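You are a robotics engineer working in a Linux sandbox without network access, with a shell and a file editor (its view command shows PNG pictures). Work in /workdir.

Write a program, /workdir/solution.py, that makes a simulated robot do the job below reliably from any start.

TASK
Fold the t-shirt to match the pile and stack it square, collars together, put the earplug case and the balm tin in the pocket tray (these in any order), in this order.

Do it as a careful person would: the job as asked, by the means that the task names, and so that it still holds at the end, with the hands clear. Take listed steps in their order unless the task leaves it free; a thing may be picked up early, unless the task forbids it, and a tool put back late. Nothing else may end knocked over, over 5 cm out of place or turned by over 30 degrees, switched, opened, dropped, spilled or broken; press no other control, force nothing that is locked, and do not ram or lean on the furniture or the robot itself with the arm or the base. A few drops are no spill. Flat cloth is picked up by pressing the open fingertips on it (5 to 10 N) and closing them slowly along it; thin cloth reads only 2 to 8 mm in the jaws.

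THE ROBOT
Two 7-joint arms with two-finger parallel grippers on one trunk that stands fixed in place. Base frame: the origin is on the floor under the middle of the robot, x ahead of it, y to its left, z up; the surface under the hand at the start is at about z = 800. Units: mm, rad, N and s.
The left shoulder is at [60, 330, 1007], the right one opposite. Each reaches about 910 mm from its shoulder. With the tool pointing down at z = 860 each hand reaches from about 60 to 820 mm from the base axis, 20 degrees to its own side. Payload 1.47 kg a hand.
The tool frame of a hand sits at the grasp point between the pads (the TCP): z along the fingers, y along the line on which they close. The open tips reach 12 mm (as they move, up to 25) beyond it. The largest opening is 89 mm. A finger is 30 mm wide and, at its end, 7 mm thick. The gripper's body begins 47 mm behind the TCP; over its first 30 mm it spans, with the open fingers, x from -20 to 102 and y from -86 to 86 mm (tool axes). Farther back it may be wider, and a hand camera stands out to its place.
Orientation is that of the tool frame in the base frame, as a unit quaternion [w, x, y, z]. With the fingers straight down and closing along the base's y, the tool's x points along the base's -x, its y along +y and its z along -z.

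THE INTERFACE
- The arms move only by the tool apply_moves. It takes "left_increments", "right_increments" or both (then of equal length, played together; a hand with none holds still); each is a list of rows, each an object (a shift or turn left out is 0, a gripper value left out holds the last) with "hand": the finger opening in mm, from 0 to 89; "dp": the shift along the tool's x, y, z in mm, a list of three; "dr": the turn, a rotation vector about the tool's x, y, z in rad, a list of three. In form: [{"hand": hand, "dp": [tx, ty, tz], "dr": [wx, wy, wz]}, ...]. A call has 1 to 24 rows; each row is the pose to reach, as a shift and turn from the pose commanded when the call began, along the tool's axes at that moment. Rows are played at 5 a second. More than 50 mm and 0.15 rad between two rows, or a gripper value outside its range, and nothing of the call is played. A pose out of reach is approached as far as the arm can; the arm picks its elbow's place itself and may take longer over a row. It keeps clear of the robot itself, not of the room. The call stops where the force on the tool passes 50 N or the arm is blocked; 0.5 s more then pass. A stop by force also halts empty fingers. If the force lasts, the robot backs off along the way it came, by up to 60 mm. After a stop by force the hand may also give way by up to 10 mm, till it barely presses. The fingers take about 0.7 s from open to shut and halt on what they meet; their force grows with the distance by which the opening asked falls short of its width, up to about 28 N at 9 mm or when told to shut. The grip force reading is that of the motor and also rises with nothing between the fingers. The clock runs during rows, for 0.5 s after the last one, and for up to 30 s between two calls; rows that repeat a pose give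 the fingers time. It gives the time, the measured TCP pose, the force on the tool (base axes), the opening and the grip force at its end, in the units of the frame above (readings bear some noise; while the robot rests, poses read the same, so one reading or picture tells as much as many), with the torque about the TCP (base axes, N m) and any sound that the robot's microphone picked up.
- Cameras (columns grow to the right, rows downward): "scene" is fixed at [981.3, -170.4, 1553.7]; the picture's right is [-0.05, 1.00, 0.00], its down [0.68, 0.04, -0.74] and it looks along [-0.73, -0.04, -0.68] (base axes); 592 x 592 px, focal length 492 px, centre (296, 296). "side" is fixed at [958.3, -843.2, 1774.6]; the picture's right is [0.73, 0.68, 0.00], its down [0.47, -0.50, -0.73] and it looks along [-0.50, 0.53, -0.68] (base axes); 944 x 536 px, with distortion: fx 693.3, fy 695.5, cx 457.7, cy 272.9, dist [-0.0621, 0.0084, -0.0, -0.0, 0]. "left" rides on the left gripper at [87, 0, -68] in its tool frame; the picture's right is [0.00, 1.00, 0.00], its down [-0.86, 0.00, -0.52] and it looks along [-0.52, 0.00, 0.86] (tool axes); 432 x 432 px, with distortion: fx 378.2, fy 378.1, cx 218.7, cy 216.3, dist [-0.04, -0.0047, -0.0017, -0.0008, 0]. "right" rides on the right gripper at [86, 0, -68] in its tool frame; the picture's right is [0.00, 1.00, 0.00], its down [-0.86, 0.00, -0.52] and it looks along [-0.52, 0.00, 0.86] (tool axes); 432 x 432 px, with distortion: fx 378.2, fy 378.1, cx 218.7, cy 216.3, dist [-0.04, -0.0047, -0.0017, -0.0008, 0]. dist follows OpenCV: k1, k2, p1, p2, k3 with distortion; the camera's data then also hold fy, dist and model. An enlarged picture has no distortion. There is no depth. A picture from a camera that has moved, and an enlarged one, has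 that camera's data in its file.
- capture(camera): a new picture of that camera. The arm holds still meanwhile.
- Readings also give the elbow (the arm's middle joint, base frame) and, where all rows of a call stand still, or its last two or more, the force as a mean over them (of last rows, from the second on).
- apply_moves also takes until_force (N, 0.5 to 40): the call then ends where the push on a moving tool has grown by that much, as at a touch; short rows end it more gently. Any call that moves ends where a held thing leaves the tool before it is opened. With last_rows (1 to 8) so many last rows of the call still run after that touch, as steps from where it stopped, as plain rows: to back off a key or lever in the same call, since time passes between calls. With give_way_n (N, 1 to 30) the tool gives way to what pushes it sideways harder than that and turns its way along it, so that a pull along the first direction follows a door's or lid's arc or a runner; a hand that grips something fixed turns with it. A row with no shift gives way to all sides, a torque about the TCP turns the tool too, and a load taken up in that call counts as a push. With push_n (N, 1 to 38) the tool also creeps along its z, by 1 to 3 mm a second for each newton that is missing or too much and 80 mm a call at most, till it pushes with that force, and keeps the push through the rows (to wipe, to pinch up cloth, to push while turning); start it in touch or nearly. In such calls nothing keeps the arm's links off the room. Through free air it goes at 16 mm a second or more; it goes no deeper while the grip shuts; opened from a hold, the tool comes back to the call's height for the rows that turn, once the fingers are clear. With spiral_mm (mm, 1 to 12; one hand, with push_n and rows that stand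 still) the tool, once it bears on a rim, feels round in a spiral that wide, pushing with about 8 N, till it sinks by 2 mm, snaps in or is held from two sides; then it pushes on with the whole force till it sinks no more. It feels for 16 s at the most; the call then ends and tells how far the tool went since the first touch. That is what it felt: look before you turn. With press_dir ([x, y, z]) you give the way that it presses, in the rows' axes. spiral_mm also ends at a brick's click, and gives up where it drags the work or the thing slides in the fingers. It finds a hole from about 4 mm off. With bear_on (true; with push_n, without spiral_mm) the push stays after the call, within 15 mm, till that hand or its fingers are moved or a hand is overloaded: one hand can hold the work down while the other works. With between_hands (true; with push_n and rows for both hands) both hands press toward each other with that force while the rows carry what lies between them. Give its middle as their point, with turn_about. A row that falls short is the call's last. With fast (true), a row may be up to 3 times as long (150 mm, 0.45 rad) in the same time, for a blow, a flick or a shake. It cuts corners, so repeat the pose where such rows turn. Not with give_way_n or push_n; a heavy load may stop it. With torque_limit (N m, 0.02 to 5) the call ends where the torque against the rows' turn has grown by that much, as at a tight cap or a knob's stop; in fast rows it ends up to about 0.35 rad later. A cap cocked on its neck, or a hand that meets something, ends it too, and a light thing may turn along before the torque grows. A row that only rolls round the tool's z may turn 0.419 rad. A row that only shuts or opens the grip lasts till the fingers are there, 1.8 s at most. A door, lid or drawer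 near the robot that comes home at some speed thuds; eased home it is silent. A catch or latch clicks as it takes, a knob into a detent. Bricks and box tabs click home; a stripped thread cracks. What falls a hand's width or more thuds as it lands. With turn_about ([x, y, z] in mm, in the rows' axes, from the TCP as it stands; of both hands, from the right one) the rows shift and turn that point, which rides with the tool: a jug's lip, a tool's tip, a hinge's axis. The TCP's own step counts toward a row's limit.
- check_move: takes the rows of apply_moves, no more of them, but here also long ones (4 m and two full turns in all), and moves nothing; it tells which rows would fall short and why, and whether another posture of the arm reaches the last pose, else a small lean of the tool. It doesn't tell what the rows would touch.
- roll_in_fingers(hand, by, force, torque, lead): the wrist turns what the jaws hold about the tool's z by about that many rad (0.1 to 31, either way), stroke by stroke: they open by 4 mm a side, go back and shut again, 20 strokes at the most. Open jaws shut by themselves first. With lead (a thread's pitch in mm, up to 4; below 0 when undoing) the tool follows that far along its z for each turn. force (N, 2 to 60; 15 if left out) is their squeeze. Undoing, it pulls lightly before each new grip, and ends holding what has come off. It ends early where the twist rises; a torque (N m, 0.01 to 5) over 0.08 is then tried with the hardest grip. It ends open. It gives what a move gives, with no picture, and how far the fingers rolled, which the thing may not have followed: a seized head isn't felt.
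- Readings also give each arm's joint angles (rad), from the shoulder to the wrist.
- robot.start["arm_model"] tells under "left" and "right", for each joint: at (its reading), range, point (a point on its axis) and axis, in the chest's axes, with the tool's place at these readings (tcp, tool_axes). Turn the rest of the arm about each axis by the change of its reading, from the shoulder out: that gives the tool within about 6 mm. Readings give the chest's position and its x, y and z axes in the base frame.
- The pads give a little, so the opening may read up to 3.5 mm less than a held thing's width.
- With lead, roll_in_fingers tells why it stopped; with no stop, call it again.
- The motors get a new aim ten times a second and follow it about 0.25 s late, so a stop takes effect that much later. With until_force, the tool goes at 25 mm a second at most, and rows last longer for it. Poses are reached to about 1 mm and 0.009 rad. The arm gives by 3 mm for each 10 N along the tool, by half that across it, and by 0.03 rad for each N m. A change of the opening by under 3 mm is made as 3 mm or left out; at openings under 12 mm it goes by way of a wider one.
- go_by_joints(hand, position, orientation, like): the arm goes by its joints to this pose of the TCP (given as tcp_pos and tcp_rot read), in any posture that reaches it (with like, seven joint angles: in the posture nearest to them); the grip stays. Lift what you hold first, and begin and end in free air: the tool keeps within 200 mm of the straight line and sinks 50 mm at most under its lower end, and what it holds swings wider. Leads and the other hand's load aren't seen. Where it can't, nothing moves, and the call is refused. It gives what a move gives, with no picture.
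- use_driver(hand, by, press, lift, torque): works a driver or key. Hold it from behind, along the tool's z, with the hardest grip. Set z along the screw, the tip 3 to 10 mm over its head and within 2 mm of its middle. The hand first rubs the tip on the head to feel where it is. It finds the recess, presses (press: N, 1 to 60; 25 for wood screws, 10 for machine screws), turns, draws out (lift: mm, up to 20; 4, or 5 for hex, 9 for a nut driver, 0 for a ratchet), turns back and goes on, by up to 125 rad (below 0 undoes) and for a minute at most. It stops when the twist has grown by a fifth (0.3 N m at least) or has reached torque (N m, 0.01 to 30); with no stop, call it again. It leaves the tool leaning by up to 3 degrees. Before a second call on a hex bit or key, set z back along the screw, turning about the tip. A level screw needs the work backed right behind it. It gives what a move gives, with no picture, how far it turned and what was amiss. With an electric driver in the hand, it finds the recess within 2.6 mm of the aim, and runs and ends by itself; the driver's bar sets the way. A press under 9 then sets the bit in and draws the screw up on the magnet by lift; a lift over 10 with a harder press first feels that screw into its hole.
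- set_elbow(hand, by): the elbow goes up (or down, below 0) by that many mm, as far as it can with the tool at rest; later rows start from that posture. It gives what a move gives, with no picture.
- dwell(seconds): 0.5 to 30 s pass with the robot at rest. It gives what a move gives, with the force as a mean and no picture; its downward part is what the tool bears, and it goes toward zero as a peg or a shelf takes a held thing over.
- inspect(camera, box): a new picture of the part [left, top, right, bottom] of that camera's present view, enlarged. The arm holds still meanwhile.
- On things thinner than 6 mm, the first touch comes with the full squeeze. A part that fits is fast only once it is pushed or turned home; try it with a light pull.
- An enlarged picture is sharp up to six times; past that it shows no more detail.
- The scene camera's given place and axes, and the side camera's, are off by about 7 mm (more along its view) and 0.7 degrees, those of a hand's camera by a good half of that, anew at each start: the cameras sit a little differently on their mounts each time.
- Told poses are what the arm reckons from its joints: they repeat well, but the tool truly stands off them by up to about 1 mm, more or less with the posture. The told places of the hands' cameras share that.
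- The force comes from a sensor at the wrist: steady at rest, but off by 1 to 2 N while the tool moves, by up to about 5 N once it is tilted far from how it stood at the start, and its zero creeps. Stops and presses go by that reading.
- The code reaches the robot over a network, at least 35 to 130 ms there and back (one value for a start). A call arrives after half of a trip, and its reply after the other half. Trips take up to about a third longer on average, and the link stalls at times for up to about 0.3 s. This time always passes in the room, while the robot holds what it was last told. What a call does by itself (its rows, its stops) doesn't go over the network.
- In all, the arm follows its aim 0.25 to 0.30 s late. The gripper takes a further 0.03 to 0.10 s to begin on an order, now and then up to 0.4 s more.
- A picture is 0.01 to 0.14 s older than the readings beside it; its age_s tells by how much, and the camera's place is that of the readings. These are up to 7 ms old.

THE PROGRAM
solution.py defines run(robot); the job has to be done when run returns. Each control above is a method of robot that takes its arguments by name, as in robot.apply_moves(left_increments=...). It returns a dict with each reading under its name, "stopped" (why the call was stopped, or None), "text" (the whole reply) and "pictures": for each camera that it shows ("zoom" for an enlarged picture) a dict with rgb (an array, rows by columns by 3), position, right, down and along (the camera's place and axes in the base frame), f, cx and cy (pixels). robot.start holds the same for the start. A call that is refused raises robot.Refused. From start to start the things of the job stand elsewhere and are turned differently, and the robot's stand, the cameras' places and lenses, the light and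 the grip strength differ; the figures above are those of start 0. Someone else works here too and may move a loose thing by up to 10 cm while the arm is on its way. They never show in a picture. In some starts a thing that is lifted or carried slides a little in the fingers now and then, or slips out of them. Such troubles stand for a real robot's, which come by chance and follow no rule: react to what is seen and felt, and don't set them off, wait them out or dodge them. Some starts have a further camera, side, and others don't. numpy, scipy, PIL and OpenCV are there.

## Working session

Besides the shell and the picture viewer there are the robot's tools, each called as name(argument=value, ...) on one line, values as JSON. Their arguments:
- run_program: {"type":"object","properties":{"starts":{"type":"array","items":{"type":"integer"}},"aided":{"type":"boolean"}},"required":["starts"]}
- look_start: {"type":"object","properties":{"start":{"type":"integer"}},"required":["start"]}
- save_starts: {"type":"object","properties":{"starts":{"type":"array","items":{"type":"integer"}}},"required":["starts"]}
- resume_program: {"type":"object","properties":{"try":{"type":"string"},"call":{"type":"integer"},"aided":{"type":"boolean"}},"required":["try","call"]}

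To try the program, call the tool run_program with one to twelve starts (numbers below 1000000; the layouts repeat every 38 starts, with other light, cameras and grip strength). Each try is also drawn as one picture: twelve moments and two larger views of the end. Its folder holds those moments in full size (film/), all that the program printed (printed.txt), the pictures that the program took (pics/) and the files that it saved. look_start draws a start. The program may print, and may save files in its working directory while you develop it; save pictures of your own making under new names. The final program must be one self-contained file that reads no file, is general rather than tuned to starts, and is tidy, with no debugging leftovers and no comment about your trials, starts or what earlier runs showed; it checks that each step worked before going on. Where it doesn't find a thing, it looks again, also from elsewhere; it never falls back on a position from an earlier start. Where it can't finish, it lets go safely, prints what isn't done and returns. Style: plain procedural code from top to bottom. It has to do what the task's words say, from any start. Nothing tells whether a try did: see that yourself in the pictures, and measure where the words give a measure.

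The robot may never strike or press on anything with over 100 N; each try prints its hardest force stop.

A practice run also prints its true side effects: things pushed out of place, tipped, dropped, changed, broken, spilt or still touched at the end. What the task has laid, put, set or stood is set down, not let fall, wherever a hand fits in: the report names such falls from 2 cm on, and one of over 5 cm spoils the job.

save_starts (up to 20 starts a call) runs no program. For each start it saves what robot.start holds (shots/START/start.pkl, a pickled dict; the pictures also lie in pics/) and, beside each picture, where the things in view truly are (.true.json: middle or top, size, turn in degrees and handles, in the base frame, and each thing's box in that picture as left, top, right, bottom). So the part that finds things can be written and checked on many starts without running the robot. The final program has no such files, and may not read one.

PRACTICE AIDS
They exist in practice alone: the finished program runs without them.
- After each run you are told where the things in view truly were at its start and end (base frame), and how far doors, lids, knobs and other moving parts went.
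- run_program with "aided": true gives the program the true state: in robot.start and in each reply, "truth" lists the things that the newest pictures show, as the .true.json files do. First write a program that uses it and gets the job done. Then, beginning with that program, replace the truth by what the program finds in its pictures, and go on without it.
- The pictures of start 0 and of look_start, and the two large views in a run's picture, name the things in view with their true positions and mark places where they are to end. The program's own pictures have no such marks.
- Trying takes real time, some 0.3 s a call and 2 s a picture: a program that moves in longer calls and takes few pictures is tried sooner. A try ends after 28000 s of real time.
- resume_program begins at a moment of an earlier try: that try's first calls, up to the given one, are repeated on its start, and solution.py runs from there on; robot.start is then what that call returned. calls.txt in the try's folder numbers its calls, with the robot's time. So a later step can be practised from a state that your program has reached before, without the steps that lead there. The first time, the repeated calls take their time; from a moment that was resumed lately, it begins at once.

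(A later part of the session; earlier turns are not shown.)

```bash
cd /workdir; sed -n 378,770p my/final.py
```

```text
    """The pixels of a hand camera that the open fingers leave free."""
    free = np.ones(cam['rgb'].shape[:2], np.uint8)
    free[:3] = free[-3:] = free[:, :3] = free[:, -3:] = 0
    finger = np.array([[0, 268], [48, 268], [104, 345], [92, 432], [0, 432]])
    cv2.fillPoly(free, [finger, finger * [-1, 1] + [432, 0]], 0)
    return free


def look_down(xy, height, yaw=None, h='right', behind=0):
    """A picture of xy from above it, or from `behind` it, or from as near to that as the arm gets."""
    yaw = np.clip(heading(from_shoulder(h, xy)), -60, 60) if yaw is None else yaw
    for short in range(behind, 500, 20):
        R = tool(yaw, 31 + np.degrees(np.arctan2(short, height)))
        p = at(xy - short * way(yaw), TABLE + height) - R @ [87, 0, -68]
        if stretch(h, p, R) <= REACH:
            break
    move(**{h: (p, R, 89)})
    if np.abs(np.array(S['now'][h + '_joint angles']) - plain_posture(h, p, R, 0)).max() > 0.7:
        swing_to(h, p, R)
    return photo(h)


def plan_view(cam, z):
    """A picture laid on the plane at height z: its colours, and 1 for cloth, 0 for none, -1 for unseen."""
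    uv = project(cam, np.dstack([GRID, np.full(GRID.shape[:2], z)])).astype(np.float32)
    seen = cv2.remap(unhidden(cam), uv, None, cv2.INTER_NEAREST) > 0
    rgb = cv2.remap(cam['rgb'], uv, None, cv2.INTER_LINEAR) * seen[..., None]
    cloth = blue(rgb)
    for outline in cv2.findContours(cloth, cv2.RETR_LIST, cv2.CHAIN_APPROX_SIMPLE)[0]:
        if cv2.contourArea(outline) * CELL ** 2 < 12000:
            cv2.drawContours(cloth, [outline], -1, 1, -1)
    return rgb, np.where(seen, cloth.astype(np.int8), -1)


def sample(view, xy):
    i = np.clip(np.rint((xy - GRID[0, 0]) / CELL).astype(int), 0, np.array(GRID.shape[:2]) - 1)
    return view[i[..., 0], i[..., 1]]


def rim(cloth, origin, outward, across, near, far):
    """For each offset `across` (to the left of `outward`): how far out the cloth ends, or nan."""
    steps = np.arange(near, far, 1.0)
    seen = sample(cloth, origin + across[:, None, None] * way(outward + 90) + steps[None, :, None] * way(outward))
    end = np.argmax(seen != 1, axis=1)
    return np.where((end > 0) & (seen[np.arange(len(across)), end] == 0), steps[end] - 0.5, np.nan)


def edge(cloth, origin, outward, span, near, far):
    """The straight edge that ends the cloth that way, as a point on it and its normal; or None."""
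    across = np.linspace(*span, 31)
    depth = rim(cloth, origin, outward, across, near, far)
    best = np.zeros(len(across), bool)
    for i in range(len(across)):
        for j in range(i + 6, len(across)):
            slope = (depth[j] - depth[i]) / (across[j] - across[i])
            fits = np.abs(depth[i] + slope * (across - across[i]) - depth) < 4
            if abs(slope) < 0.45 and fits.sum() > best.sum():
                best = fits
    if best.sum() < 6:
        return None
    slope, offset = np.polyfit(across[best], depth[best], 1)
    middle = across[best].mean()
    return on((origin, outward), offset + slope * middle, middle), outward - np.degrees(np.arctan(slope))


def meet(a, b):
    """Where two lines cross that are each given by a point and a normal."""
    normals = np.array([way(a[1]), way(b[1])])
    return np.linalg.solve(normals, [normals[0] @ a[0], normals[1] @ b[0]])


def emblem(cam, z, near, radius):
    """The place of a folded shirt, from the yellow peak and the white words on its chest; or None."""
    rgb, cloth = plan_view(cam, z)
    r, _, b = np.moveaxis(rgb.astype(np.float32), -1, 0)
    inside = cv2.erode((cloth == 1).astype(np.uint8), np.ones((9, 9), np.uint8)) > 0
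    inside &= np.linalg.norm(GRID - near, axis=-1) < radius
    if not inside.any():
        return None
    printed = inside & (r > 1.6 * np.median(r[inside]) + 20)
    peak, words = GRID[printed & (b < 0.72 * r)], GRID[printed & (b > 0.85 * r)]
    if len(peak) < 25 or len(words) < 100:
        return None
    upright = np.linalg.eigh(np.cov(words.T))[1][:, 0]
    angle = heading(upright * np.sign(upright @ (peak.mean(0) - words.mean(0)))) + 0.5
    return on((peak.mean(0), angle), 21, -1.5), angle


def see_shirt(h, near, z, height=470, yaw=None):
    """Look for the topmost folded shirt where it should be, then from places around."""
    for offset, rise in (([-35, 0], 0), ([-35, -90], 100), ([-35, 90], 100), ([-100, 0], 150)):
        place = emblem(look_down(near + offset, min(height + rise, 660), yaw, h), z, near, 220)
        if place:
            return place
    raise Trouble('no folded shirt is in sight where one should be')


# ---------------------------------------------------------------- the bench and the small things

THINGS = {        # range of hue, least saturation, height of the top, length, width
    'tray': ((32, 56), 0.6, 825, 130, 100),
    'case': ((8, 31), 0.65, 818, 50, 36),
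    'tin': ((85, 160), 0.22, 819, 46, 46)}


def find(name, cam):
    """A thing's middle and the heading of its long side, or None."""
    (low, high), least, z, length, width = THINGS[name]
    hsv = cv2.cvtColor(cv2.GaussianBlur(plan_view(cam, z)[0], (3, 3), 0), cv2.COLOR_RGB2HSV)
    mask = cv2.inRange(hsv, (int(np.ceil(low / 2)), int(255 * least) + 1, 26), (high // 2, 255, 255))
    mask = cv2.morphologyEx(mask, cv2.MORPH_OPEN, cv2.getStructuringElement(cv2.MORPH_CROSS, (3, 3)))
    mask = cv2.morphologyEx(mask, cv2.MORPH_CLOSE, np.ones((5, 5), np.uint8))
    best, found = 20, None
    for outline in cv2.findContours(mask, cv2.RETR_EXTERNAL, cv2.CHAIN_APPROX_NONE)[0]:
        middle, (a, b), angle = cv2.minAreaRect(GRID[outline[:, 0, 1], outline[:, 0, 0]].astype(np.float32))
        misfit = max(abs(max(a, b) - length), abs(min(a, b) - width))
        if misfit < best and cv2.contourArea(outline) * CELL ** 2 > 0.6 * a * b:
            best, found = misfit, (np.array(middle), angle + 90 * (b > a))
    return found


def sight(name, h, near):
    """Look for a thing from above where it should be, then from places around."""
    for offset, height in (([0, 0], 430), ([0, 0], 580), ([70, -120], 580), ([0, 120], 580), ([150, 0], 580)):
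        place = find(name, look_down(near + offset, height, None, h))
        if place:
            return place
    raise Trouble('the %s is not in sight' % name)


def true_up(h, tray):
    """Measure how a hand's camera sits askew, by looking at the tray from two sides."""
    for _ in range(2):
        places, slopes = [], []
        for side in (50, -50):
            cam = look_down(tray[0], 400, heading(from_shoulder(h, tray[0])) + side, h)
            tray = find('tray', cam) or sight('tray', h, tray[0])
            pixel = project(cam, at(tray[0], 825))
            places.append(tray[0])
            slopes.append(np.array([ground(cam, pixel + step, 825) - tray[0] for step in np.eye(2)]).T)
        skew = np.linalg.solve(slopes[0] - slopes[1], places[0] - places[1])
        if np.linalg.norm(skew) < 16:
            S['skew'][h] = skew
            return tray[0] - slopes[1] @ skew, tray[1]
    return tray


def bench_corner(cam, tray):
    """The bench's near left corner, where the brightness first drops going outward from the tray; or None."""
    rgb = plan_view(cam, TABLE)[0]
    gray = np.where(rgb.any(-1) & np.any(np.abs(within(tray, GRID)) > [76, 61], axis=-1), rgb.mean(-1), np.nan)
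    corner, steps = tray[0].copy(), np.arange(50, 300, CELL)
    for axis, outward, span in ((1, 90, (-220, 30)), (0, 180, (0, 170))):
        across = np.arange(*span, 4.0)
        seen = sample(gray, corner + across[:, None, None] * way(outward + 90) + steps[None, :, None] * way(outward))
        drop = np.ma.median(np.ma.masked_invalid(1 - seen[:, 4:] / seen[:, :-4]), axis=0).filled(0)
        if drop.max() < 0.14:
            return None
        first = np.argmax(drop > 0.14)
        corner[axis] += way(outward)[axis] * steps[first + 2 + np.argmax(drop[first:first + 4])]
    return corner


def survey():
    """Find the bench, the small things and the pile. The bench's origin is on its near edge, before the drill."""
    swing_to('right', [400, -520, 1150], tool(0, 10))
    swing_to('left', [380, 150, 1200], tool(-10, 25))
    tray = true_up('left', sight('tray', 'left', np.array([380.0, 60])))
    for offset in ([40, 20], [0, 60], [60, -20]):
        cam = look_down(tray[0] + offset, 540, 0, 'left')
        tray = find('tray', cam) or tray
        corner = bench_corner(cam, tray)
        if corner is not None:
            break
    else:
        raise Trouble("the bench's corner is not in sight")
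    S['bench'] = corner - [0, 252]
    S['seen'] = {name: find(name, cam) or sight(name, 'left', tray[0] + [100, -30]) for name in THINGS}
    swing_to('left', [330, 480, 1150], tool(-40, 30))
    true_up('right', tray)
    roughly = see_shirt('right', S['bench'] + [250, -660], PILE_TOP, 600)
    return see_shirt('right', roughly[0], PILE_TOP)


def room(points, things):
    """How far the points stay from the things."""
    outside = [np.maximum(np.abs(within(place, np.array(points))) - np.array(THINGS[name][3:]) / 2, 0)
               for name, place in things.items()]
    return np.linalg.norm(outside, axis=-1).min()


def in_tray(name, seen):
    return np.all(np.abs(within(seen['tray'], seen[name][0])) < np.array([68, 53]) - THINGS[name][4] / 2)


def grasp_for(name, seen):
    """The yaw and the width at which the fingers have the most room around a thing."""
    (xy, angle), (length, width) = seen[name], THINGS[name][3:]
    others = {other: place for other, place in seen.items() if other != name}
    if name == 'tin':
        choices = [(yaw, width) for yaw in range(-135, 30, 15)]
    else:
        choices = [((angle + 150) % 180 - 150, width), ((angle + 240) % 180 - 150, length)]

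    def merit(choice):
        fingers = [on((xy, choice[0]), s, t * (choice[1] / 2 + 14)) for s in (-15, 0, 15) for t in (-1, 1)]
        return min(room(fingers, others), 9) - abs(choice[0] + 90) / 100
    return max(choices, key=merit)


def set_down(xy, R, floor):
    """Lower what the left hand holds; True if it came to rest at the floor's height."""
    carry(25, left=(at(xy, 864), R))
    stopped = play(route(5, left=(at(xy, floor + 19), R)), until_force=3)
    return S['left'][0][2] < floor + 39 or 'force' not in str(stopped)


def put_away(name, other):
    """Bring a thing into the tray with the left hand, leaving the other one its half of it."""
    for _ in range(7):
        cam = look_down((S['seen'][name][0] + S['seen']['tray'][0]) / 2, 400, -80, 'left')
        seen = S['seen'] = {n: find(n, cam) or sight(n, 'left', place[0]) for n, place in S['seen'].items()}
        if in_tray(name, seen):
            return
        yaw, width = grasp_for(name, seen)
        xy, R = seen[name][0], tool(yaw)
        carry(left=(at(xy, 900), R, width + 18))
        close_up = find(name, photo('left'))
        if not close_up or np.linalg.norm(close_up[0] - xy) > 9:
            continue
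        xy = (xy + close_up[0]) / 2
        carry(left=(at(xy, 858), R))
        if play(route(8, left=(at(xy, 827), R)), until_force=6) and S['left'][0][2] > 834:
            move(left=(at(xy, 900), R))
            continue
        play({'left': [(*S['left'], width - 9)] * 3})
        tray = (seen['tray'][0], seen['tray'][1] % 180 - 180)
        end = np.sign((0 if in_tray(other, seen) else within(tray, xy)[0]) - within(tray, seen[other][0])[0])
        if abs(gap('left') - width) < 7:
            try:
                carry(20, left=(at(xy, 864), R))
                if not set_down(on(tray, 29 * end, 0), tool(tray[1]), TABLE + 4):
                    carry(20, left=(at(S['left'][0], 868), None))
                    set_down(xy, R, TABLE)
            except Trouble as trouble:
                print('The %s is picked up anew: %s' % (name, trouble))
        play({'left': [(*S['left'], width + 14)] * 3})
        move(left=(at(S['left'][0], 930), None))
    raise Trouble('the %s does not get into the tray' % name)


# ---------------------------------------------------------------- moving the pile

def from_drill(xy):
    """How far a point stays before or to the right of the drill."""
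    return np.linalg.norm(np.maximum(S['bench'] + [DRILL, 0] - xy, 0))


def margin(pile):
    """By how much both hands can work on a pile that lies there, clear of the drill and the small things."""
    def reach(s, t):
        return np.linalg.norm(from_shoulder('left', on(pile, s, t)))

    def bench(s, t):
        return on(pile, s, t) - S['bench']
    return min(868 - reach(-148, -118), 845 - reach(192, 150), 0.6 * (on(pile, -148, -118)[0] - 360),
               from_drill(on(pile, 232, 150)) - 35, from_drill(on(pile, 192, 185)) - 20,
               DRILL - 80 - bench(55, 273)[0], -35 - bench(40, 143)[1],
               bench(-186, -143)[0] + 15, bench(-186, 143)[0] + 15)


def work_place(home):
    """The place between the arms where the shirt is folded on the pile."""
    places = [(S['bench'] + [u, v], angle)
              for angle in range(-6, 16, 3) for u in range(170, 320, 5) for v in range(-300, -150, 5)]
    return max(places, key=lambda p: min(margin(p), 20) - 0.2 * abs(p[1] - home[1]) - 0.35 * max(p[1], 0)
               + 0.01 * (S['bench'] - p[0])[1])


def slide(h, pile, goal, spot, push):
    """Press the open fingers on a spot of the pile and take it along; a turn needs some way to go."""
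    turn, shift = goal[1] - pile[1], goal[0] - pile[0]
    side = way(heading(shift) + 90)
    detour = side * np.sign(side @ way(-30)) * np.sqrt(max((9 * turn) ** 2 - shift @ shift, 0)) / 2
    halfway = (pile[0] + goal[0]) / 2 + detour
    stops = [pile, (halfway, pile[1] + turn / 2), (goal[0] + 7 * way(heading(goal[0] - halfway)), goal[1])]
    yaw = heading(from_shoulder(h, on(pile, *spot))) - pile[1]
    for pitch in range(0, 56, 3):
        poses = [fingers_on(on(stop, *spot), PILE_TOP + 3, tool(yaw + stop[1], pitch), 89) for stop in stops]
        if max(stretch(h, *pose) for pose in poses) < REACH - 5:
            break
    carry(**{h: [(poses[0][0] + [0, 0, 110], poses[0][1], 89), poses[0]]})
    play({h: [(*S[h], None)] * 5}, push_n=push, press_dir=(-S[h][1][2]).tolist())
    sunk = [0, 0, S[h][0][2] - poses[0][0][2]]
    play(route(24, **{h: [(p + sunk, R) for p, R in poses[1:]]}), push_n=push, press_dir=(-S[h][1][2]).tolist())
    move(**{h: (S[h][0] - 50 * S[h][1][:, 2] + [0, 0, 70], None)})


def fetch(pile, goal):
    """Slide the pile toward the left hand. It shoves the crumpled shirt along, so it stops short of the goal."""
    stop = (np.array([(goal[0][0] + pile[0][0]) / 2, S['bench'][1] - 335]), (goal[1] + pile[1]) / 2)
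    for push in (33, 28, 24):
        slide('right', pile, stop, (-70, -10), push)
        pile = see_shirt('right', S['right'][0][:2] + [70, 40], PILE_TOP, yaw=0)
        if np.linalg.norm(pile[0] - stop[0]) < 50:
            return pile
    raise Trouble('the pile does not slide')


def place_pile(pile, goal):
    """Draw the pile the rest of the way with the left hand."""
    swing_to('left', at(pile[0] + [-90, 200], 1090), tool(-50, 30))
    for _ in range(4):
        if margin(pile) > min(margin(goal) - 9, 6):
            break
        spot = min([(s, t) for s in range(-110, -19, 15) for t in range(20, 96, 15)],
                   key=lambda x: np.hypot(*x) + 5 * max(np.linalg.norm(from_shoulder('left', on(pile, *x))) - 800, 0))
        slide('left', pile, goal, spot, 22)
        pile = see_shirt('left', goal[0] + [0, 15], PILE_TOP, 420, heading(from_shoulder('left', goal[0])))
    if margin(pile) < -35:
        raise Trouble('the pile does not come within reach of both hands')
    return pile


def shove(pile, goal):
    """Push the pile by its left edge toward the goal; gives where it should then be.

    Friction takes it along within a narrow cone only, so a course beyond that is steered by turning it.
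    """
    gyration, cone, depth = 200 ** 2, 12, PILE_HALF[1]
    start = (pile[0], pile[1] - 90)
    shift = within(start, goal[0])
    course = np.clip(heading(shift), -30, 30)
    length = shift @ way(course) / np.ceil(shift[0] / 295)
    most = np.degrees(100 * length / gyration)
    turn = np.clip(np.clip(goal[1] - pile[1], 2 * (course - cone), 2 * (course + cone)), -most, most)
    slant = np.clip(course - turn / 2, -cone, cone)
    stops = [(on(start, *k * length * way(slant + k * turn / 2)), start[1] + k * turn) for k in (1 / 3, 2 / 3, 1)]
    wanted = -depth * np.tan(np.radians(slant)) - gyration * np.radians(turn) / length

    def merit(spot):
        fingers = [on(start, -depth - s, spot + t) for s in (0, 20, 42) for t in (-52, -44, 44, 52)]
        drill = min(from_drill(on(start, -depth - s, spot + t)) for s, t in ((160, 30), (75, 86)))
        off = abs(spot - wanted)
        return min(room(fingers, S['seen']), 6) + min(drill, 30) - off / 100 - max(off - 40, 0) / 4
    across = max(range(-120, 121, 5), key=merit)

    def pose(place, back):
        return fingers_on(on(place, -depth - 15 - back, across), TABLE + 3, tool(place[1] + 180, -10), 89)
    p, R = pose(start, 20)
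    swing_to('right', p + [0, 0, 170], R)
    carry(right=[(p + [0, 0, 90], R, 89), (p + [0, 0, 42], R)])
    play(route(10, right=(p, R)), until_force=5)
    move(8, right=pose(start, -4))
    move(22, right=[pose(stop, 0) for stop in stops])
    back = S['right'][0] - 16 * at(way(stops[-1][1]), 0)
    move(right=[(back + [0, 0, 5], None), (back + [0, 0, 150], None)])
    return stops[-1][0], stops[-1][1] + 90


def push_home(pile, shirt, home):
    """Push the pile back to where it stood, following it by the shirt on its top."""
    move(left=([380, 300, 1120], tool(-30, 15), 89))
    offset, askew = within(shirt, pile[0]) + [0, CREEP], pile[1] - shirt[1]
    for _ in range(5):
        if within(pile, home[0])[1] > -12:
            break
        expected = shove(pile, (on(home, 0, -3), home[1]))
        shirt = see_shirt('right', expected[0], PILE_TOP + 14, 480)
        pile = (on(shirt, *offset), shirt[1] + askew)
    if np.linalg.norm(pile[0] - home[0]) > 45 or abs(pile[1] - home[1]) > 25:
        raise Trouble('the pile is not back in its place')
    move(right=([400, -520, 1150], tool(0, 10), 89))


# ---------------------------------------------------------------- spreading the shirt

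def see_heap(cam, pile, near):
    """The middle of the crumpled shirt beside the pile, or None."""
    s, t = np.moveaxis(np.abs(within(pile, GRID)), -1, 0)
    heap = (plan_view(cam, TABLE + 50)[1] == 1) & ((s > 200) | (t > 150)) & (np.linalg.norm(GRID - near, axis=-1) < 240)
    return GRID[heap].mean(0) - [4, 14] if heap.sum() * CELL ** 2 > 8000 else None


def take_heap(pile):
    """Pick the crumpled shirt up by its middle and hold it high in the right hand."""
    near = on(pile, -60, 215)
    for height in (470, 470, 600, 470, 600, 470):
        middle = see_heap(look_down(near, height, 30), pile, near)
        if middle is None:
            continue
        moved, near = np.linalg.norm(middle - near), middle
        if moved > 60:
```

View /workdir/runs/028_start325/film.png

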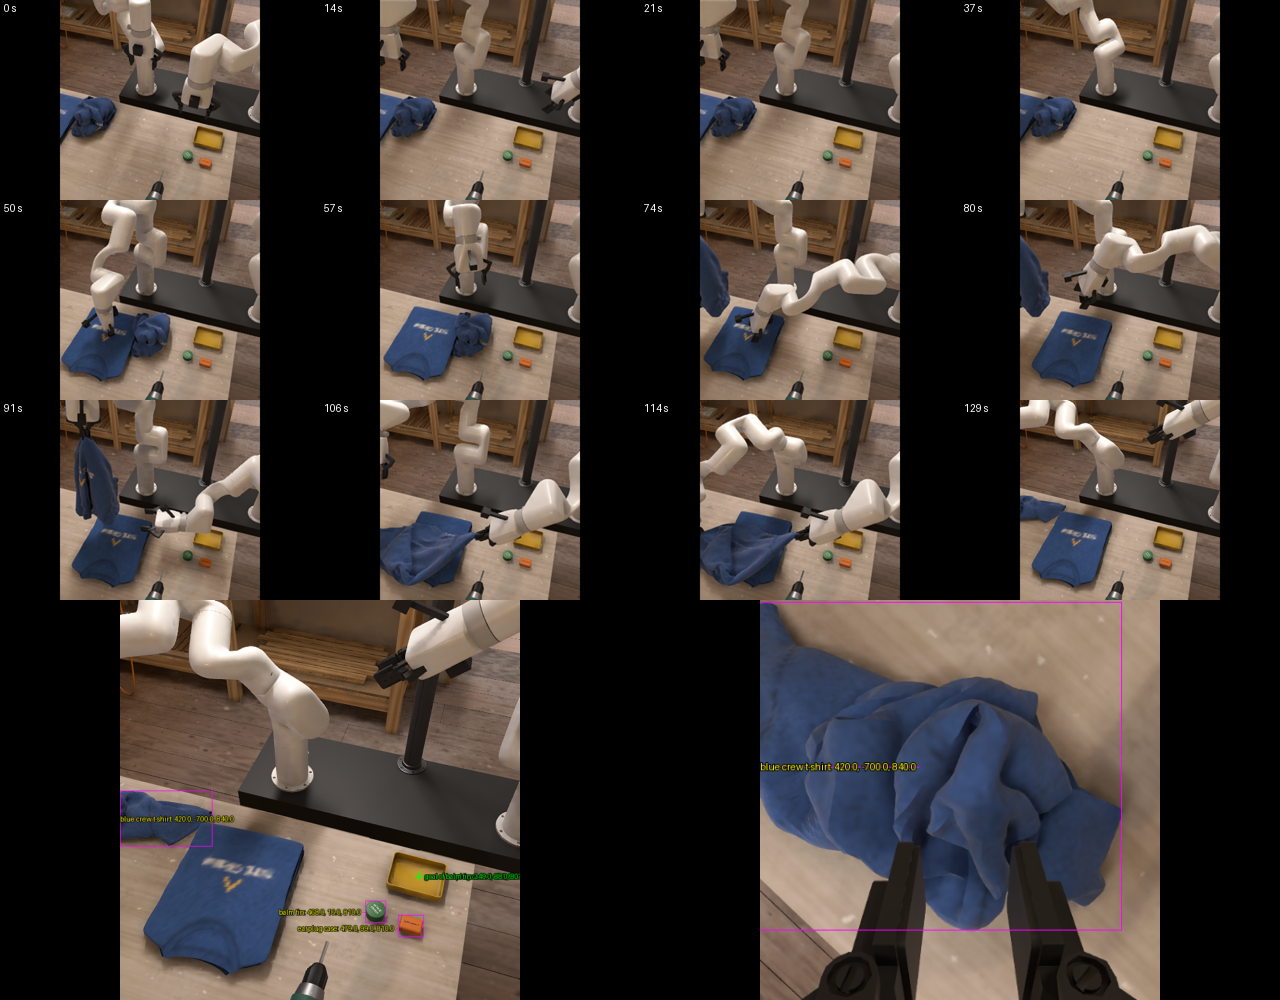

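```bash
cd /workdir; for r in runs/028_start* runs/027_start*; do echo $r; grep -A6 "===== spread" $r/log.txt | cut -c1-190 | sed -n 2,5p; done; ls runs/028_start325/film runs/028_start325/pics | head -80; cat runs/028_start325/printed.txt
```

```text
runs/028_start306
[2189 120.1]     l[ 337. -125. 1350.] F[-0. -1. -0.] g2.7 r[ 428. -678. 1351.] F[-2. -0. -2.] g8.2 
[2277 121.9]     l[ 331.  -91. 1350.] F[ 0. -1. -1.] g2.7 r[ 434. -712. 1350.] F[-1. -0. -2.] g8.2 
[2359 124.3]     l[ 325.  -60. 1349.] F[ 0. -3.  0.] g2.7 r[ 439. -743. 1350.] F[-3.  2. -2.] g8.2 stopped in row 8 (right hand): the force on the tool changed by as much as was asked; the c
[2528 128.8]     l[545. -30. 896.] F[-0. -3.  1.] g2.7 r[ 658. -706.  898.] F[-2.  1.  1.] g8.2 
runs/028_start309
[1954 115.5]     l[ 335. -119. 1350.] F[-0. -0. -0.] g3.2 r[ 341. -679. 1350.] F[ 0.  1. -1.] g4.4 
[1996 116.7]     l[ 334.  -85. 1350.] F[ 0. -1. -0.] g3.2 r[ 340. -714. 1350.] F[-0.  0. -1.] g4.4 
[2113 120.0]     l[ 333.  -31. 1350.] F[ 0. -3. -0.] g3.2 r[ 341. -768. 1350.] F[-0.  3. -0.] g4.4 stopped in row 10 (right hand): the force on the tool changed by as much as was asked; the 
[2259 125.0]     l[644. -35. 895.] F[-0. -2.  0.] g3.2 r[ 650. -760.  894.] F[-0.  2. -1.] g4.4 
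runs/028_start311
[2248 124.9]     l[ 336. -118. 1351.] F[-1. -1. -1.] g3.2 r[ 364. -677. 1350.] F[ 0.  0. -1.] g4.8 
[2288 126.2]     l[ 335.  -83. 1351.] F[-1. -1. -1.] g3.2 r[ 365. -712. 1350.] F[-0.  1. -0.] g4.8 
[2416 129.4]     l[ 332.  -30. 1350.] F[-0. -3. -1.] g3.2 r[ 368. -765. 1349.] F[-0.  3. -0.] g5.3 stopped in row 10 (left hand): the force on the tool changed by as much as was asked; the c
[2565 134.2]     l[636. -21. 895.] F[-1. -2. -1.] g3.2 r[ 673. -743.  897.] F[0. 2. 0.] g4.8 
runs/028_start312
[2212 127.7]     l[ 336. -145. 1350.] F[-1. -2. -0.] g3.2 r[ 329. -706. 1350.] F[ 0.  1. -1.] g4.4 
[2253 128.9]     l[ 336. -110. 1351.] F[-1. -3.  0.] g3.2 r[ 329. -740. 1350.] F[ 0.  1. -1.] g4.4 
[2372 132.1]     l[ 337.  -56. 1350.] F[-1. -5. -0.] g3.2 r[ 328. -794. 1349.] F[-0.  3. -1.] g4.4 stopped in row 10 (right hand): the force on the tool changed by as much as was asked; the 
[2513 136.9]     l[660. -66. 895.] F[-2. -5. -0.] g3.2 r[ 652. -793.  895.] F[-0.  2. -1.] g4.4 
runs/028_start314
[2387 128.5]     l[ 333. -163. 1351.] F[ 0.  1. -1.] g2.1 r[ 343. -725. 1350.] F[ 0. -0.  0.] g4.5 
[2439 129.7]     l[ 333. -128. 1350.] F[-0.  1. -1.] g2.1 r[ 344. -758. 1350.] F[0. 0. 0.] g4.5 
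[2560 132.6]     l[ 332.  -74. 1349.] F[ 0. -0. -1.] g2.1 r[ 344. -814. 1350.] F[ 0.  1. -0.] g4.5 
[2743 137.9]     l[592. -77. 895.] F[-1.  1. -0.] g2.1 r[ 604. -805.  897.] F[-0.  1.  0.] g3.8 
runs/028_start315
[2290 132.5]     l[ 334. -167. 1350.] F[-1. -0. -0.] g2.9 r[ 337. -726. 1350.] F[ 1.  1. -1.] g4.9 
[2327 133.6]     l[ 334. -132. 1349.] F[-1. -1.  0.] g2.9 r[ 338. -762. 1349.] F[ 1.  1. -2.] g4.9 
[2431 136.3]     l[ 334.  -89. 1349.] F[-1. -2.  0.] g2.9 r[ 338. -805. 1350.] F[ 1.  2. -1.] g4.1 stopped in row 10 (right hand): the force on the tool changed by as much as was asked; the 
[2571 141.1]     l[639. -92. 894.] F[-2. -2. -0.] g2.9 r[ 644. -801.  895.] F[-0.  2. -1.] g4.1 
runs/028_start316
[2178 117.8]     l[ 336. -124. 1350.] F[ 1.  0. -2.] g4.4 r[ 424. -677. 1350.] F[-0.  0. -1.] g4.8 
[2232 119.0]     l[ 330.  -88. 1351.] F[ 1.  0. -2.] g4.4 r[ 429. -711. 1350.] F[-1.  0. -0.] g4.8 
[2329 121.9]     l[ 323.  -44. 1350.] F[ 1. -2. -2.] g4.4 r[ 437. -757. 1350.] F[-1.  3. -1.] g5.2 stopped in row 10 (right hand): the force on the tool changed by as much as was asked; the 
[2481 126.4]     l[538. -16. 894.] F[ 1. -1. -2.] g4.4 r[ 648. -719.  894.] F[-2.  1. -0.] g4.8 
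runs/028_start322
[2199 127.0]     l[ 336. -152. 1351.] F[ 0. -0. -0.] g4.0 r[ 321. -713. 1350.] F[ 0.  1. -1.] g6.1 
[2241 128.1]     l[ 336. -118. 1351.] F[ 0. -1. -0.] g4.0 r[ 320. -749. 1350.] F[ 0.  1. -0.] g6.1 
[2348 130.9]     l[ 337.  -75. 1350.] F[ 1. -4. -0.] g4.0 r[ 319. -792. 1350.] F[ 0.  3. -0.] g6.3 stopped in row 10 (left hand): the force on the tool changed by as much as was asked; the c
[2517 135.8]     l[639. -90. 897.] F[ 0. -3. -0.] g4.0 r[ 624. -795.  895.] F[-0.  3. -1.] g4.4 
runs/028_start325
[2076 117.7]     l[ 336. -127. 1350.] F[-2. -0. -2.] g4.8 r[ 370. -687. 1350.] F[-0.  0. -1.] g4.8 
[2164 119.6]     l[ 333.  -92. 1350.] F[-1. -0. -2.] g4.8 r[ 372. -723. 1350.] F[ 0.  0. -1.] g3.8 
[2276 122.6]     l[ 329.  -37. 1350.] F[-1. -0. -1.] g0.0 r[ 375. -778. 1350.] F[ 0. -0. -2.] g3.8 stopped in row 10 (left hand): the held thing left the tool; the commanded pose is now the 
[2276 122.6] PRINT Stopped: the hands do not hold the two cuffs
runs/028_start327
[2002 116.9]     l[ 336. -125. 1350.] F[ 0. -3. -2.] g2.6 r[ 416. -678. 1349.] F[ 2.  0. -2.] g3.6 
[2080 118.8]     l[ 331.  -91. 1349.] F[ 0. -3. -2.] g2.6 r[ 420. -713. 1349.] F[ 2.  0. -2.] g3.6 
[2154 121.8]     l[ 324.  -43. 1349.] F[ 1. -5. -3.] g2.6 r[ 428. -760. 1349.] F[ 1.  3. -2.] g3.6 stopped in row 10 (right hand): the force on the tool changed by as much as was asked; the 
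[2286 126.3]     l[544. -16. 895.] F[ 0. -4. -3.] g2.6 r[ 644. -724.  897.] F[-1.  1.  0.] g3.6 
runs/028_start331
[2002 113.4]     l[ 336. -107. 1350.] F[-1. -1. -1.] g3.6 r[ 417. -661. 1350.] F[-1. -0. -0.] g4.0 
[2035 114.4]     l[ 331.  -72. 1350.] F[-1. -1. -1.] g3.6 r[ 422. -696. 1350.] F[-1.  0.  0.] g4.0 
[2143 117.0]     l[ 325.  -34. 1350.] F[-1. -1. -1.] g3.6 r[ 428. -733. 1349.] F[-1.  2. -0.] g4.0 stopped in row 9 (right hand): the force on the tool changed by as much as was asked; the c
[2295 121.5]     l[543.  -9. 895.] F[-2. -1. -1.] g3.6 r[ 643. -701.  895.] F[-0.  2. -0.] g4.0 
runs/028_start336
[1937 118.8]     l[ 334. -135. 1350.] F[-0. -0. -0.] g2.4 r[ 326. -696. 1349.] F[ 0.  0. -0.] g4.0 
[1974 119.9]     l[ 335. -101. 1350.] F[-0. -1. -1.] g2.4 r[ 325. -730. 1349.] F[-0.  0. -0.] g4.0 
[2128 122.9]     l[ 336.  -53. 1349.] F[-0. -2. -1.] g2.4 r[ 324. -779. 1348.] F[ 0.  2. -1.] g4.0 stopped in row 10 (right hand): the force on the tool changed by as much as was asked; the 
[2440 127.3]     l[591. -62. 896.] F[-0. -1. -0.] g2.4 r[ 580. -778.  896.] F[-1.  0. -0.] g4.0 
runs/027_start268
[1153 119.1]     l[ 337. -126. 1349.] F[-1. -2. -1.] g3.9 r[ 419. -678. 1350.] F[ 0.  1. -0.] g5.3 
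[1178 120.3]     l[ 332.  -91. 1349.] F[-1. -1. -0.] g3.9 r[ 424. -714. 1351.] F[ 1.  1. -1.] g5.3 
[1238 123.1]     l[ 325.  -48. 1349.] F[-0. -3. -1.] g3.9 r[ 431. -757. 1350.] F[ 0.  3. -0.] g5.3 stopped in row 10 (left hand): the force on the tool changed by as much as was asked; the c
[1315 127.5]     l[544. -21. 895.] F[-1. -3. -0.] g3.9 r[ 650. -722.  895.] F[-0.  1.  0.] g4.8 
runs/027_start269
[1063 116.4]     l[ 334.  -78. 1350.] F[ 0. -0.  1.] g3.7 r[ 335. -637. 1351.] F[ 1. -1. -2.] g4.3 
[1082 117.4]     l[ 335.  -43. 1349.] F[ 0. -1.  0.] g3.7 r[ 337. -672. 1350.] F[ 1. -1. -2.] g4.3 
[1143 120.4]     l[ 334.    6. 1350.] F[ 0. -3.  0.] g3.7 r[ 338. -720. 1350.] F[ 0.  0. -1.] g4.3 stopped in row 10 (left hand): the force on the tool changed by as much as was asked; the c
[1219 125.3]     l[638.   2. 894.] F[ 0. -2.  1.] g3.7 r[ 640. -713.  895.] F[-1.  2.  0.] g4.3 
runs/027_start272
[1078 126.2]     l[ 335. -141. 1350.] F[ 1.  1. -1.] g2.3 r[ 338. -700. 1350.] F[-0.  0. -1.] g4.1 
[1096 127.3]     l[ 335. -106. 1350.] F[ 1.  1. -1.] g2.3 r[ 339. -735. 1350.] F[-0.  0. -1.] g4.1 
[1156 130.1]     l[ 335.  -52. 1349.] F[ 1. -1. -1.] g2.3 r[ 339. -790. 1349.] F[-0.  2. -1.] g4.1 
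[1225 134.6]     l[588. -57. 894.] F[ 1.  0. -0.] g2.3 r[ 595. -783.  897.] F[-1.  1.  0.] g4.1 
runs/027_start274
[1151 122.4]     l[ 336. -154. 1350.] F[ 0. -0. -0.] g2.5 r[ 331. -714. 1350.] F[-1.  0. -0.] g4.0 
[1183 124.2]     l[ 336. -119. 1350.] F[-0. -0. -0.] g2.5 r[ 330. -749. 1350.] F[-1.  0. -0.] g4.0 
[1245 127.0]     l[ 336.  -66. 1350.] F[ 0. -3. -1.] g2.5 r[ 329. -803. 1351.] F[-1.  3. -0.] g4.0 
[1315 131.6]     l[665. -76. 895.] F[-0. -2. -0.] g2.5 r[ 661. -802.  898.] F[-1.  2.  0.] g4.0 
runs/027_start276
[1057 121.1]     l[ 333. -150. 1349.] F[-1. -1. -0.] g3.6 r[ 292. -708. 1349.] F[-1.  2.  0.] g4.4 
[1079 122.1]     l[ 336. -115. 1349.] F[-0.  0. -0.] g3.6 r[ 289. -743. 1349.] F[-1.  2.  0.] g4.4 
[1139 125.1]     l[ 340.  -66. 1349.] F[-1. -3.  0.] g3.6 r[ 286. -792. 1350.] F[-1.  4.  0.] g4.4 stopped in row 10 (left hand): the force on the tool changed by as much as was asked; the c
[1214 129.5]     l[588. -90. 895.] F[-1. -2.  0.] g3.6 r[ 536. -802.  895.] F[-0.  2.  0.] g4.4 
runs/027_start277
[1150 124.5]     l[ 336. -156. 1349.] F[ 1. -0.  0.] g3.5 r[ 330. -716. 1349.] F[-0.  0. -1.] g3.8 
[1170 125.5]     l[ 336. -120. 1350.] F[ 1. -0.  0.] g3.5 r[ 329. -751. 1350.] F[-0.  1. -0.] g3.8 
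[1230 128.3]     l[ 336.  -76. 1349.] F[ 1. -3.  0.] g3.5 r[ 330. -796. 1350.] F[-1.  3. -1.] g3.8 stopped in row 10 (left hand): the force on the tool changed by as much as was asked; the c
[1303 132.7]     l[640. -83. 898.] F[ 1. -2.  1.] g3.5 r[ 633. -794.  896.] F[-1.  3.  0.] g3.8 
runs/027_start281
[1132 121.0]     l[ 337.  -64. 1349.] F[ 1. -1.  1.] g4.0 r[ 337. -622. 1350.] F[-1.  1.  0.] g5.2 
[1163 122.8]     l[ 336.  -29. 1349.] F[ 1. -1.  2.] g4.0 r[ 337. -657. 1350.] F[-1.  1.  0.] g5.2 
[1215 125.6]     l[ 336.   26. 1350.] F[ 1. -2.  2.] g3.6 r[ 338. -712. 1350.] F[-1.  3.  0.] g5.2 
[1307 130.3]     l[680.  24. 894.] F[ 1. -2.  2.] g3.6 r[ 683. -706.  895.] F[-1.  2.  0.] g5.2 
runs/027_start285
[1115 117.3]     l[ 336. -158. 1350.] F[-0. -1. -1.] g3.6 r[ 339. -717. 1350.] F[ 1.  0. -3.] g4.3 
[1137 118.3]     l[ 335. -123. 1350.] F[ 0. -1. -1.] g3.6 r[ 339. -752. 1350.] F[ 1.  0. -2.] g4.3 
[1208 121.5]     l[ 334.  -70. 1349.] F[ 0. -4. -1.] g3.6 r[ 340. -805. 1351.] F[ 1.  3. -2.] g4.3 stopped in row 10 (left hand): the force on the tool changed by as much as was asked; the c
[1284 125.9]     l[624. -74. 898.] F[-0. -2. -1.] g3.6 r[ 628. -795.  894.] F[ 0.  2. -1.] g4.0 
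runs/027_start288
[1114 125.7]     l[ 334. -144. 1350.] F[-0. -4.  2.] g3.3 r[ 337. -706. 1350.] F[-0.  1. -1.] g4.0 
[1136 126.7]     l[ 334. -109. 1349.] F[-0. -4.  1.] g3.3 r[ 337. -741. 1350.] F[-1.  1. -1.] g4.0 
[1217 129.9]     l[ 334.  -57. 1349.] F[-0. -6.  2.] g3.3 r[ 338. -792. 1350.] F[-0.  3. -0.] g4.0 stopped in row 10 (left hand): the force on the tool changed by as much as was asked; the c
[1313 134.5]     l[649. -62. 895.] F[-1. -6.  2.] g3.3 r[ 654. -783.  897.] F[-1.  2. -0.] g4.0 
runs/027_start290
[1037 122.3]     l[ 336. -143. 1351.] F[ 0.  0. -0.] g2.7 r[ 360. -703. 1350.] F[ 0.  1. -1.] g4.0 
[1058 123.3]     l[ 334. -108. 1351.] F[ 0. -0. -0.] g2.7 r[ 362. -738. 1349.] F[ 0.  1. -1.] g4.0 
[1123 126.3]     l[ 332.  -60. 1349.] F[ 0. -2. -1.] g2.7 r[ 364. -787. 1350.] F[-0.  3. -1.] g4.0 stopped in row 10 (left hand): the force on the tool changed by as much as was asked; the c
[1205 130.9]     l[626. -52. 896.] F[-0. -1. -0.] g2.7 r[ 659. -768.  896.] F[-1.  2. -0.] g4.0 
runs/027_start293
[1111 115.5]     l[ 336. -107. 1350.] F[ 1. -1.  0.] g3.4 r[ 409. -662. 1350.] F[ 0.  0. -1.] g4.9 
[1137 116.7]     l[ 331.  -72. 1351.] F[ 1. -1.  0.] g3.4 r[ 414. -697. 1350.] F[-1.  0. -1.] g4.9 
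[1189 119.3]     l[ 326.  -31. 1350.] F[ 1. -4.  0.] g3.4 r[ 420. -738. 1350.] F[-1.  3. -1.] g4.9 stopped in row 10 (right hand): the force on the tool changed by as much as was asked; the 
[1263 123.8]     l[546.  -9. 895.] F[ 1. -3.  1.] g3.4 r[ 642. -706.  895.] F[-1.  1. -0.] g4.9 
runs/027_start303
[1122 129.2]     l[ 335. -158. 1350.] F[ 1. -0. -0.] g2.6 r[ 341. -719. 1350.] F[ 2.  2. -3.] g5.0 
[1147 130.4]     l[ 335. -123. 1351.] F[ 0. -1. -0.] g2.6 r[ 341. -754. 1350.] F[ 2.  2. -4.] g5.0 
[1217 134.2]     l[ 334.  -69. 1349.] F[ 0. -3. -1.] g2.6 r[ 343. -807. 1350.] F[ 2.  4. -4.] g4.0 stopped in row 10 (right hand): the force on the tool changed by as much as was asked; the 
[1289 139.0]     l[624. -73. 895.] F[ 0. -2. -0.] g2.6 r[ 633. -801.  895.] F[ 0.  2. -1.] g4.0 
runs/028_start325/film:
00_0s.png
01_14s.png
02_21s.png
03_37s.png
04_50s.png
05_57s.png
06_74s.png
07_80s.png
08_91s.png
09_106s.png
10_114s.png
11_129s.png

runs/028_start325/pics:
000_left.json
000_left.png
000_right.json
000_right.png
000_scene.json
000_scene.png
000_side.json
000_side.png
005_left.json
005_left.png
007_left.json
007_left.png
010_left.json
010_left.png
012_left.json
012_left.png
016_right.json
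016_right.png
020_right.json
020_right.png
024_right.json
024_right.png
026_right.json
026_right.png
035_right.json
035_right.png
038_right.json
038_right.png
052_left.json
052_left.png
058_left.json
058_left.png
061_left.json
061_left.png
069_right.json
069_right.png
Stopped: the hands do not hold the two cuffs
Not done: the t-shirt folded and stacked square, the pile back in its place, the balm tin in the tray, the earplug case in the tray
```

```bash
cd /workdir; cat my/wrap.py; cat my/var.py; cat my/t16.py
```

```text
# ================================================================ development wrapper
import os, pickle, time
np.set_printoptions(precision=0, suppress=True, linewidth=220)
D = {'n': 0, 't0': time.time(), 'tag': 'start'}
def start_no(): return int(os.getcwd().split('start')[-1])
def log(*a):
    with open('log.txt', 'a') as f: print('[%.0f %.1f]' % (time.time() - D['t0'], S['now']['time'] if 'now' in S else 0), *a, file=f)
_note = note
def note(reply, resync=False):
    _note(reply, resync); r = reply
    extra = [l.strip()[:160] for l in r['text'].split('\n') if 'reach' in l or 'sound' in l or 'short' in l]
    log('   ', *['%s%s F%s g%.1f' % (h[0], np.array(r[h + '_tcp_pos']), np.array(r[h + '_force']), r[h + '_finger_gap']) for h in HANDS], r.get('stopped') or '', *extra)
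    return reply
def photo(h):
    r = S['robot'].capture(camera=h); cam = dict(r['pictures'][h])
    cam.update({key: np.asarray(cam[key], float) for key in ('position', 'right', 'down', 'along')})
    cam['cx'], cam['cy'] = np.array([cam['cx'], cam['cy']]) + S['skew'].get(h, 0)
    D['n'] += 1; D['truth'] = r.get('truth')
    pickle.dump(dict(cam, truth=r.get('truth'), readings={k: v for k, v in S['now'].items() if k not in ('pictures', 'arm_model')}), open('p%02d_%s_%s.pkl' % (D['n'], D['tag'], h), 'wb'))
    return cam
def truth(name='blue crew t-shirt'):
    for t in D.get('truth') or []:
        if t['name'] == name: return t
def true_pile():
    t = sorted([(x['centre'][2], x['centre'][:2], x['yaw']) for x in D.get('truth') or [] if 'folded' in x['name']])
    return (np.array(t[-1][1]), wrap(t[-1][2] + 90)) if t and t[-1][0] > 822 else None
def report(tag):
    t, pile = truth(), true_pile()
    slabs = sorted([(x['centre'][2], x['centre'][:2], x['yaw']) for x in D.get('truth') or [] if 'folded' in x['name']])
    if t and pile:
        log(tag, 'top_z', t['top_z'], 'corners', *[within(pile, np.array(c[:2])) for c in t['corners']], 'neck', within(pile, np.array(t['neck'][:2])),
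            'lower slab', within(pile, np.array(slabs[0][1])), '%.1f' % (slabs[0][2] - slabs[-1][2]))
def short(v):
    if isinstance(v, (tuple, list)): return '(' + ' '.join(map(short, v)) + ')'
    return '%.1f' % v if isinstance(v, (float, np.floating)) else str(v)
def staged(name, tag):
    f = globals()[name]
    def g(*a):
        D['tag'] = tag + (a[0] if tag == 'put' else ''); log('=====', D['tag'])
        r = f(*a); log('RESULT', name, short(r), 'true pile', short(true_pile()))
        if tag in ('lay2', 'jfold', 'home', 'check'): report('STATE ' + tag)
        if tag in ('pat', 'home'): extra(tag, a, r)
        return r
    globals()[name] = g
def corner_view(pile, tag):
    D['tag'] = tag; look_down(on(pile, -25, -20), 580, pile[1] + 37, behind=200); report('STATE ' + tag)
def extra(tag, a, r):
    if tag == 'pat':
        pile = a[0]; D['tag'] = 'low'
        move(right=(at(on(pile, -120, -300), 950), tool(pile[1] + 90, 55), 89)); photo('right'); move(right=(at(on(pile, -120, -250), 1050), None))
for _n, _t in dict(survey='survey', fetch='fetch', take_heap='heap', place_pile='place', first_cuff='air', second_cuff='layB', lay_by_cuffs='spread', measure_flat='flat',
                   cross_fold='lay2', side_folds='jfold', push_home='home', pat='pat', is_square='check', put_away='put', give_up='giveup').items(): staged(_n, _t)
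_run = run
def run(robot):
    exec(VAR.get(start_no(), ''), globals()); log(start_no(), VAR.get(start_no(), ''))
    try: _run(robot)
    except Exception:
        import traceback; log(traceback.format_exc())
    raise SystemExit
def print(*a, file=None, _p=print):
    _p(*a, file=file)
    if file is None: log('PRINT', *a)
_a = "LAYING = ((372, 1225, 0), (372, 1140, 0), (284, 1112, 3), (200, 1040, 7), (60, 905, 15), (2, 852, 15))"
VAR = {322: _a, 309: _a, 325: _a, 316: _a}
import sys,glob,pickle,re
exec(open('/workdir/my/final.py').read())
np.set_printoptions(precision=0,suppress=True,linewidth=200)
rows=[]
for run in sys.argv[1:]:
    L=open(run+'/log.txt').read(); m=re.search(r'RESULT place_pile \(\[([^\]]*)\] ([-0-9.]+)\)',L); pile=(np.array(m[1].split(),float),float(m[2]))
    b=re.search(r'cross_fold .*\] ([-0-9.]+)\) ([-0-9.]+)\)',L)
    def own(tag):
        t=[x for x in pickle.load(open(sorted(glob.glob(run+'/p*_%s_right.pkl'%tag))[0],'rb'))['truth'] if x['name']=='blue crew t-shirt']
        return np.array([np.r_[within(pile,np.array(c[:2])),c[2]-800] for c in t[0]['own_corners']]) if t else np.zeros((4,3))
    o,f=own('lay2'),own('flat')
    J=L[L.index('===== jfold'):L.index('RESULT side_folds')]
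    M=[x for x in re.findall(r'g([\d.]+) r\[[^\]]*\] F\[[^\]]*\] g([\d.]+)',J) if float(x[0])<15 and float(x[1])<15]
    rows.append((f[0,2]+f[1,2],run.split('start')[1],'flat hem z',f[:2,2],'| lay2 hem',o[0],o[1],'sleeves',o[2],o[3],'back',b[2],'far gap',M[-2][1]))
for r in sorted(rows,key=lambda r:r[0]): print(*r[1:])
```

```bash
cd /workdir; python3 - <<'E'
import cv2, numpy as np
r='runs/028_start325/'
ims=[cv2.imread(r+'pics/%s.png'%n) for n in ('058_left','061_left','069_right')]
f=[cv2.resize(cv2.imread(r+'film/%s.png'%n),(432,432)) for n in ('08_91s','09_106s','10_114s')]
cv2.imwrite('my/v.png',np.vstack([np.hstack(ims),np.hstack(f)]))
E
python3 my/t16.py $(ls -d runs/028_start* | grep -v 325)
```

```text
312 flat hem z [-119. -178.] | lay2 hem [102. 143.   7.] [ 100. -288.    2.] sleeves [ -26. -308.    1.] [ 46. 177.  16.] back -158.3 far gap 6.4
309 flat hem z [-132. -146.] | lay2 hem [ 99. 166.  10.] [   9. -252.    1.] sleeves [ -33. -307.    1.] [ 47. 163.  16.] back -156.3 far gap 6.0
322 flat hem z [-117. -145.] | lay2 hem [ 99. 137.  10.] [  53. -247.    2.] sleeves [ -53. -317.    1.] [ 65. 178.   4.] back -163.1 far gap 6.3
314 flat hem z [-123. -135.] | lay2 hem [ 99. 124.  41.] [ 102. -285.    2.] sleeves [ -29. -301.    1.] [  1. 175.   1.] back -161.4 far gap 5.9
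315 flat hem z [-117. -134.] | lay2 hem [110. 119.  41.] [ 107. -293.    2.] sleeves [ -27. -316.    1.] [ 45. 145.  10.] back -164.5 far gap 6.4
311 flat hem z [-114. -125.] | lay2 hem [117. 145.  36.] [ 104. -305.    2.] sleeves [ -38. -312.    1.] [ 55. 176.   8.] back -163.1 far gap 6.4
331 flat hem z [-84.   2.] | lay2 hem [ 94. 149.   4.] [ 102. -294.    9.] sleeves [ -39. -307.    1.] [ 70. 173.   8.] back -172.1 far gap 5.2
316 flat hem z [-59.   2.] | lay2 hem [ 77. 129.  44.] [  37. -248.    5.] sleeves [ -20. -289.    1.] [ 38. 196.   1.] back -161.6 far gap 4.8
306 flat hem z [2. 1.] | lay2 hem [101. 157.  12.] [  90. -301.    2.] sleeves [  -3. -358.    4.] [ 20. 167.  11.] back -173.6 far gap 6.6
327 flat hem z [2. 1.] | lay2 hem [89. 84. 41.] [  85. -283.    2.] sleeves [  -5. -300.    1.] [ 26. 180.   2.] back -169.1 far gap 6.9
336 flat hem z [10.  2.] | lay2 hem [126.  95.  43.] [ 105. -302.    2.] sleeves [ -15. -313.    1.] [ -2. 190.   3.] back -156.3 far gap 6.8
```

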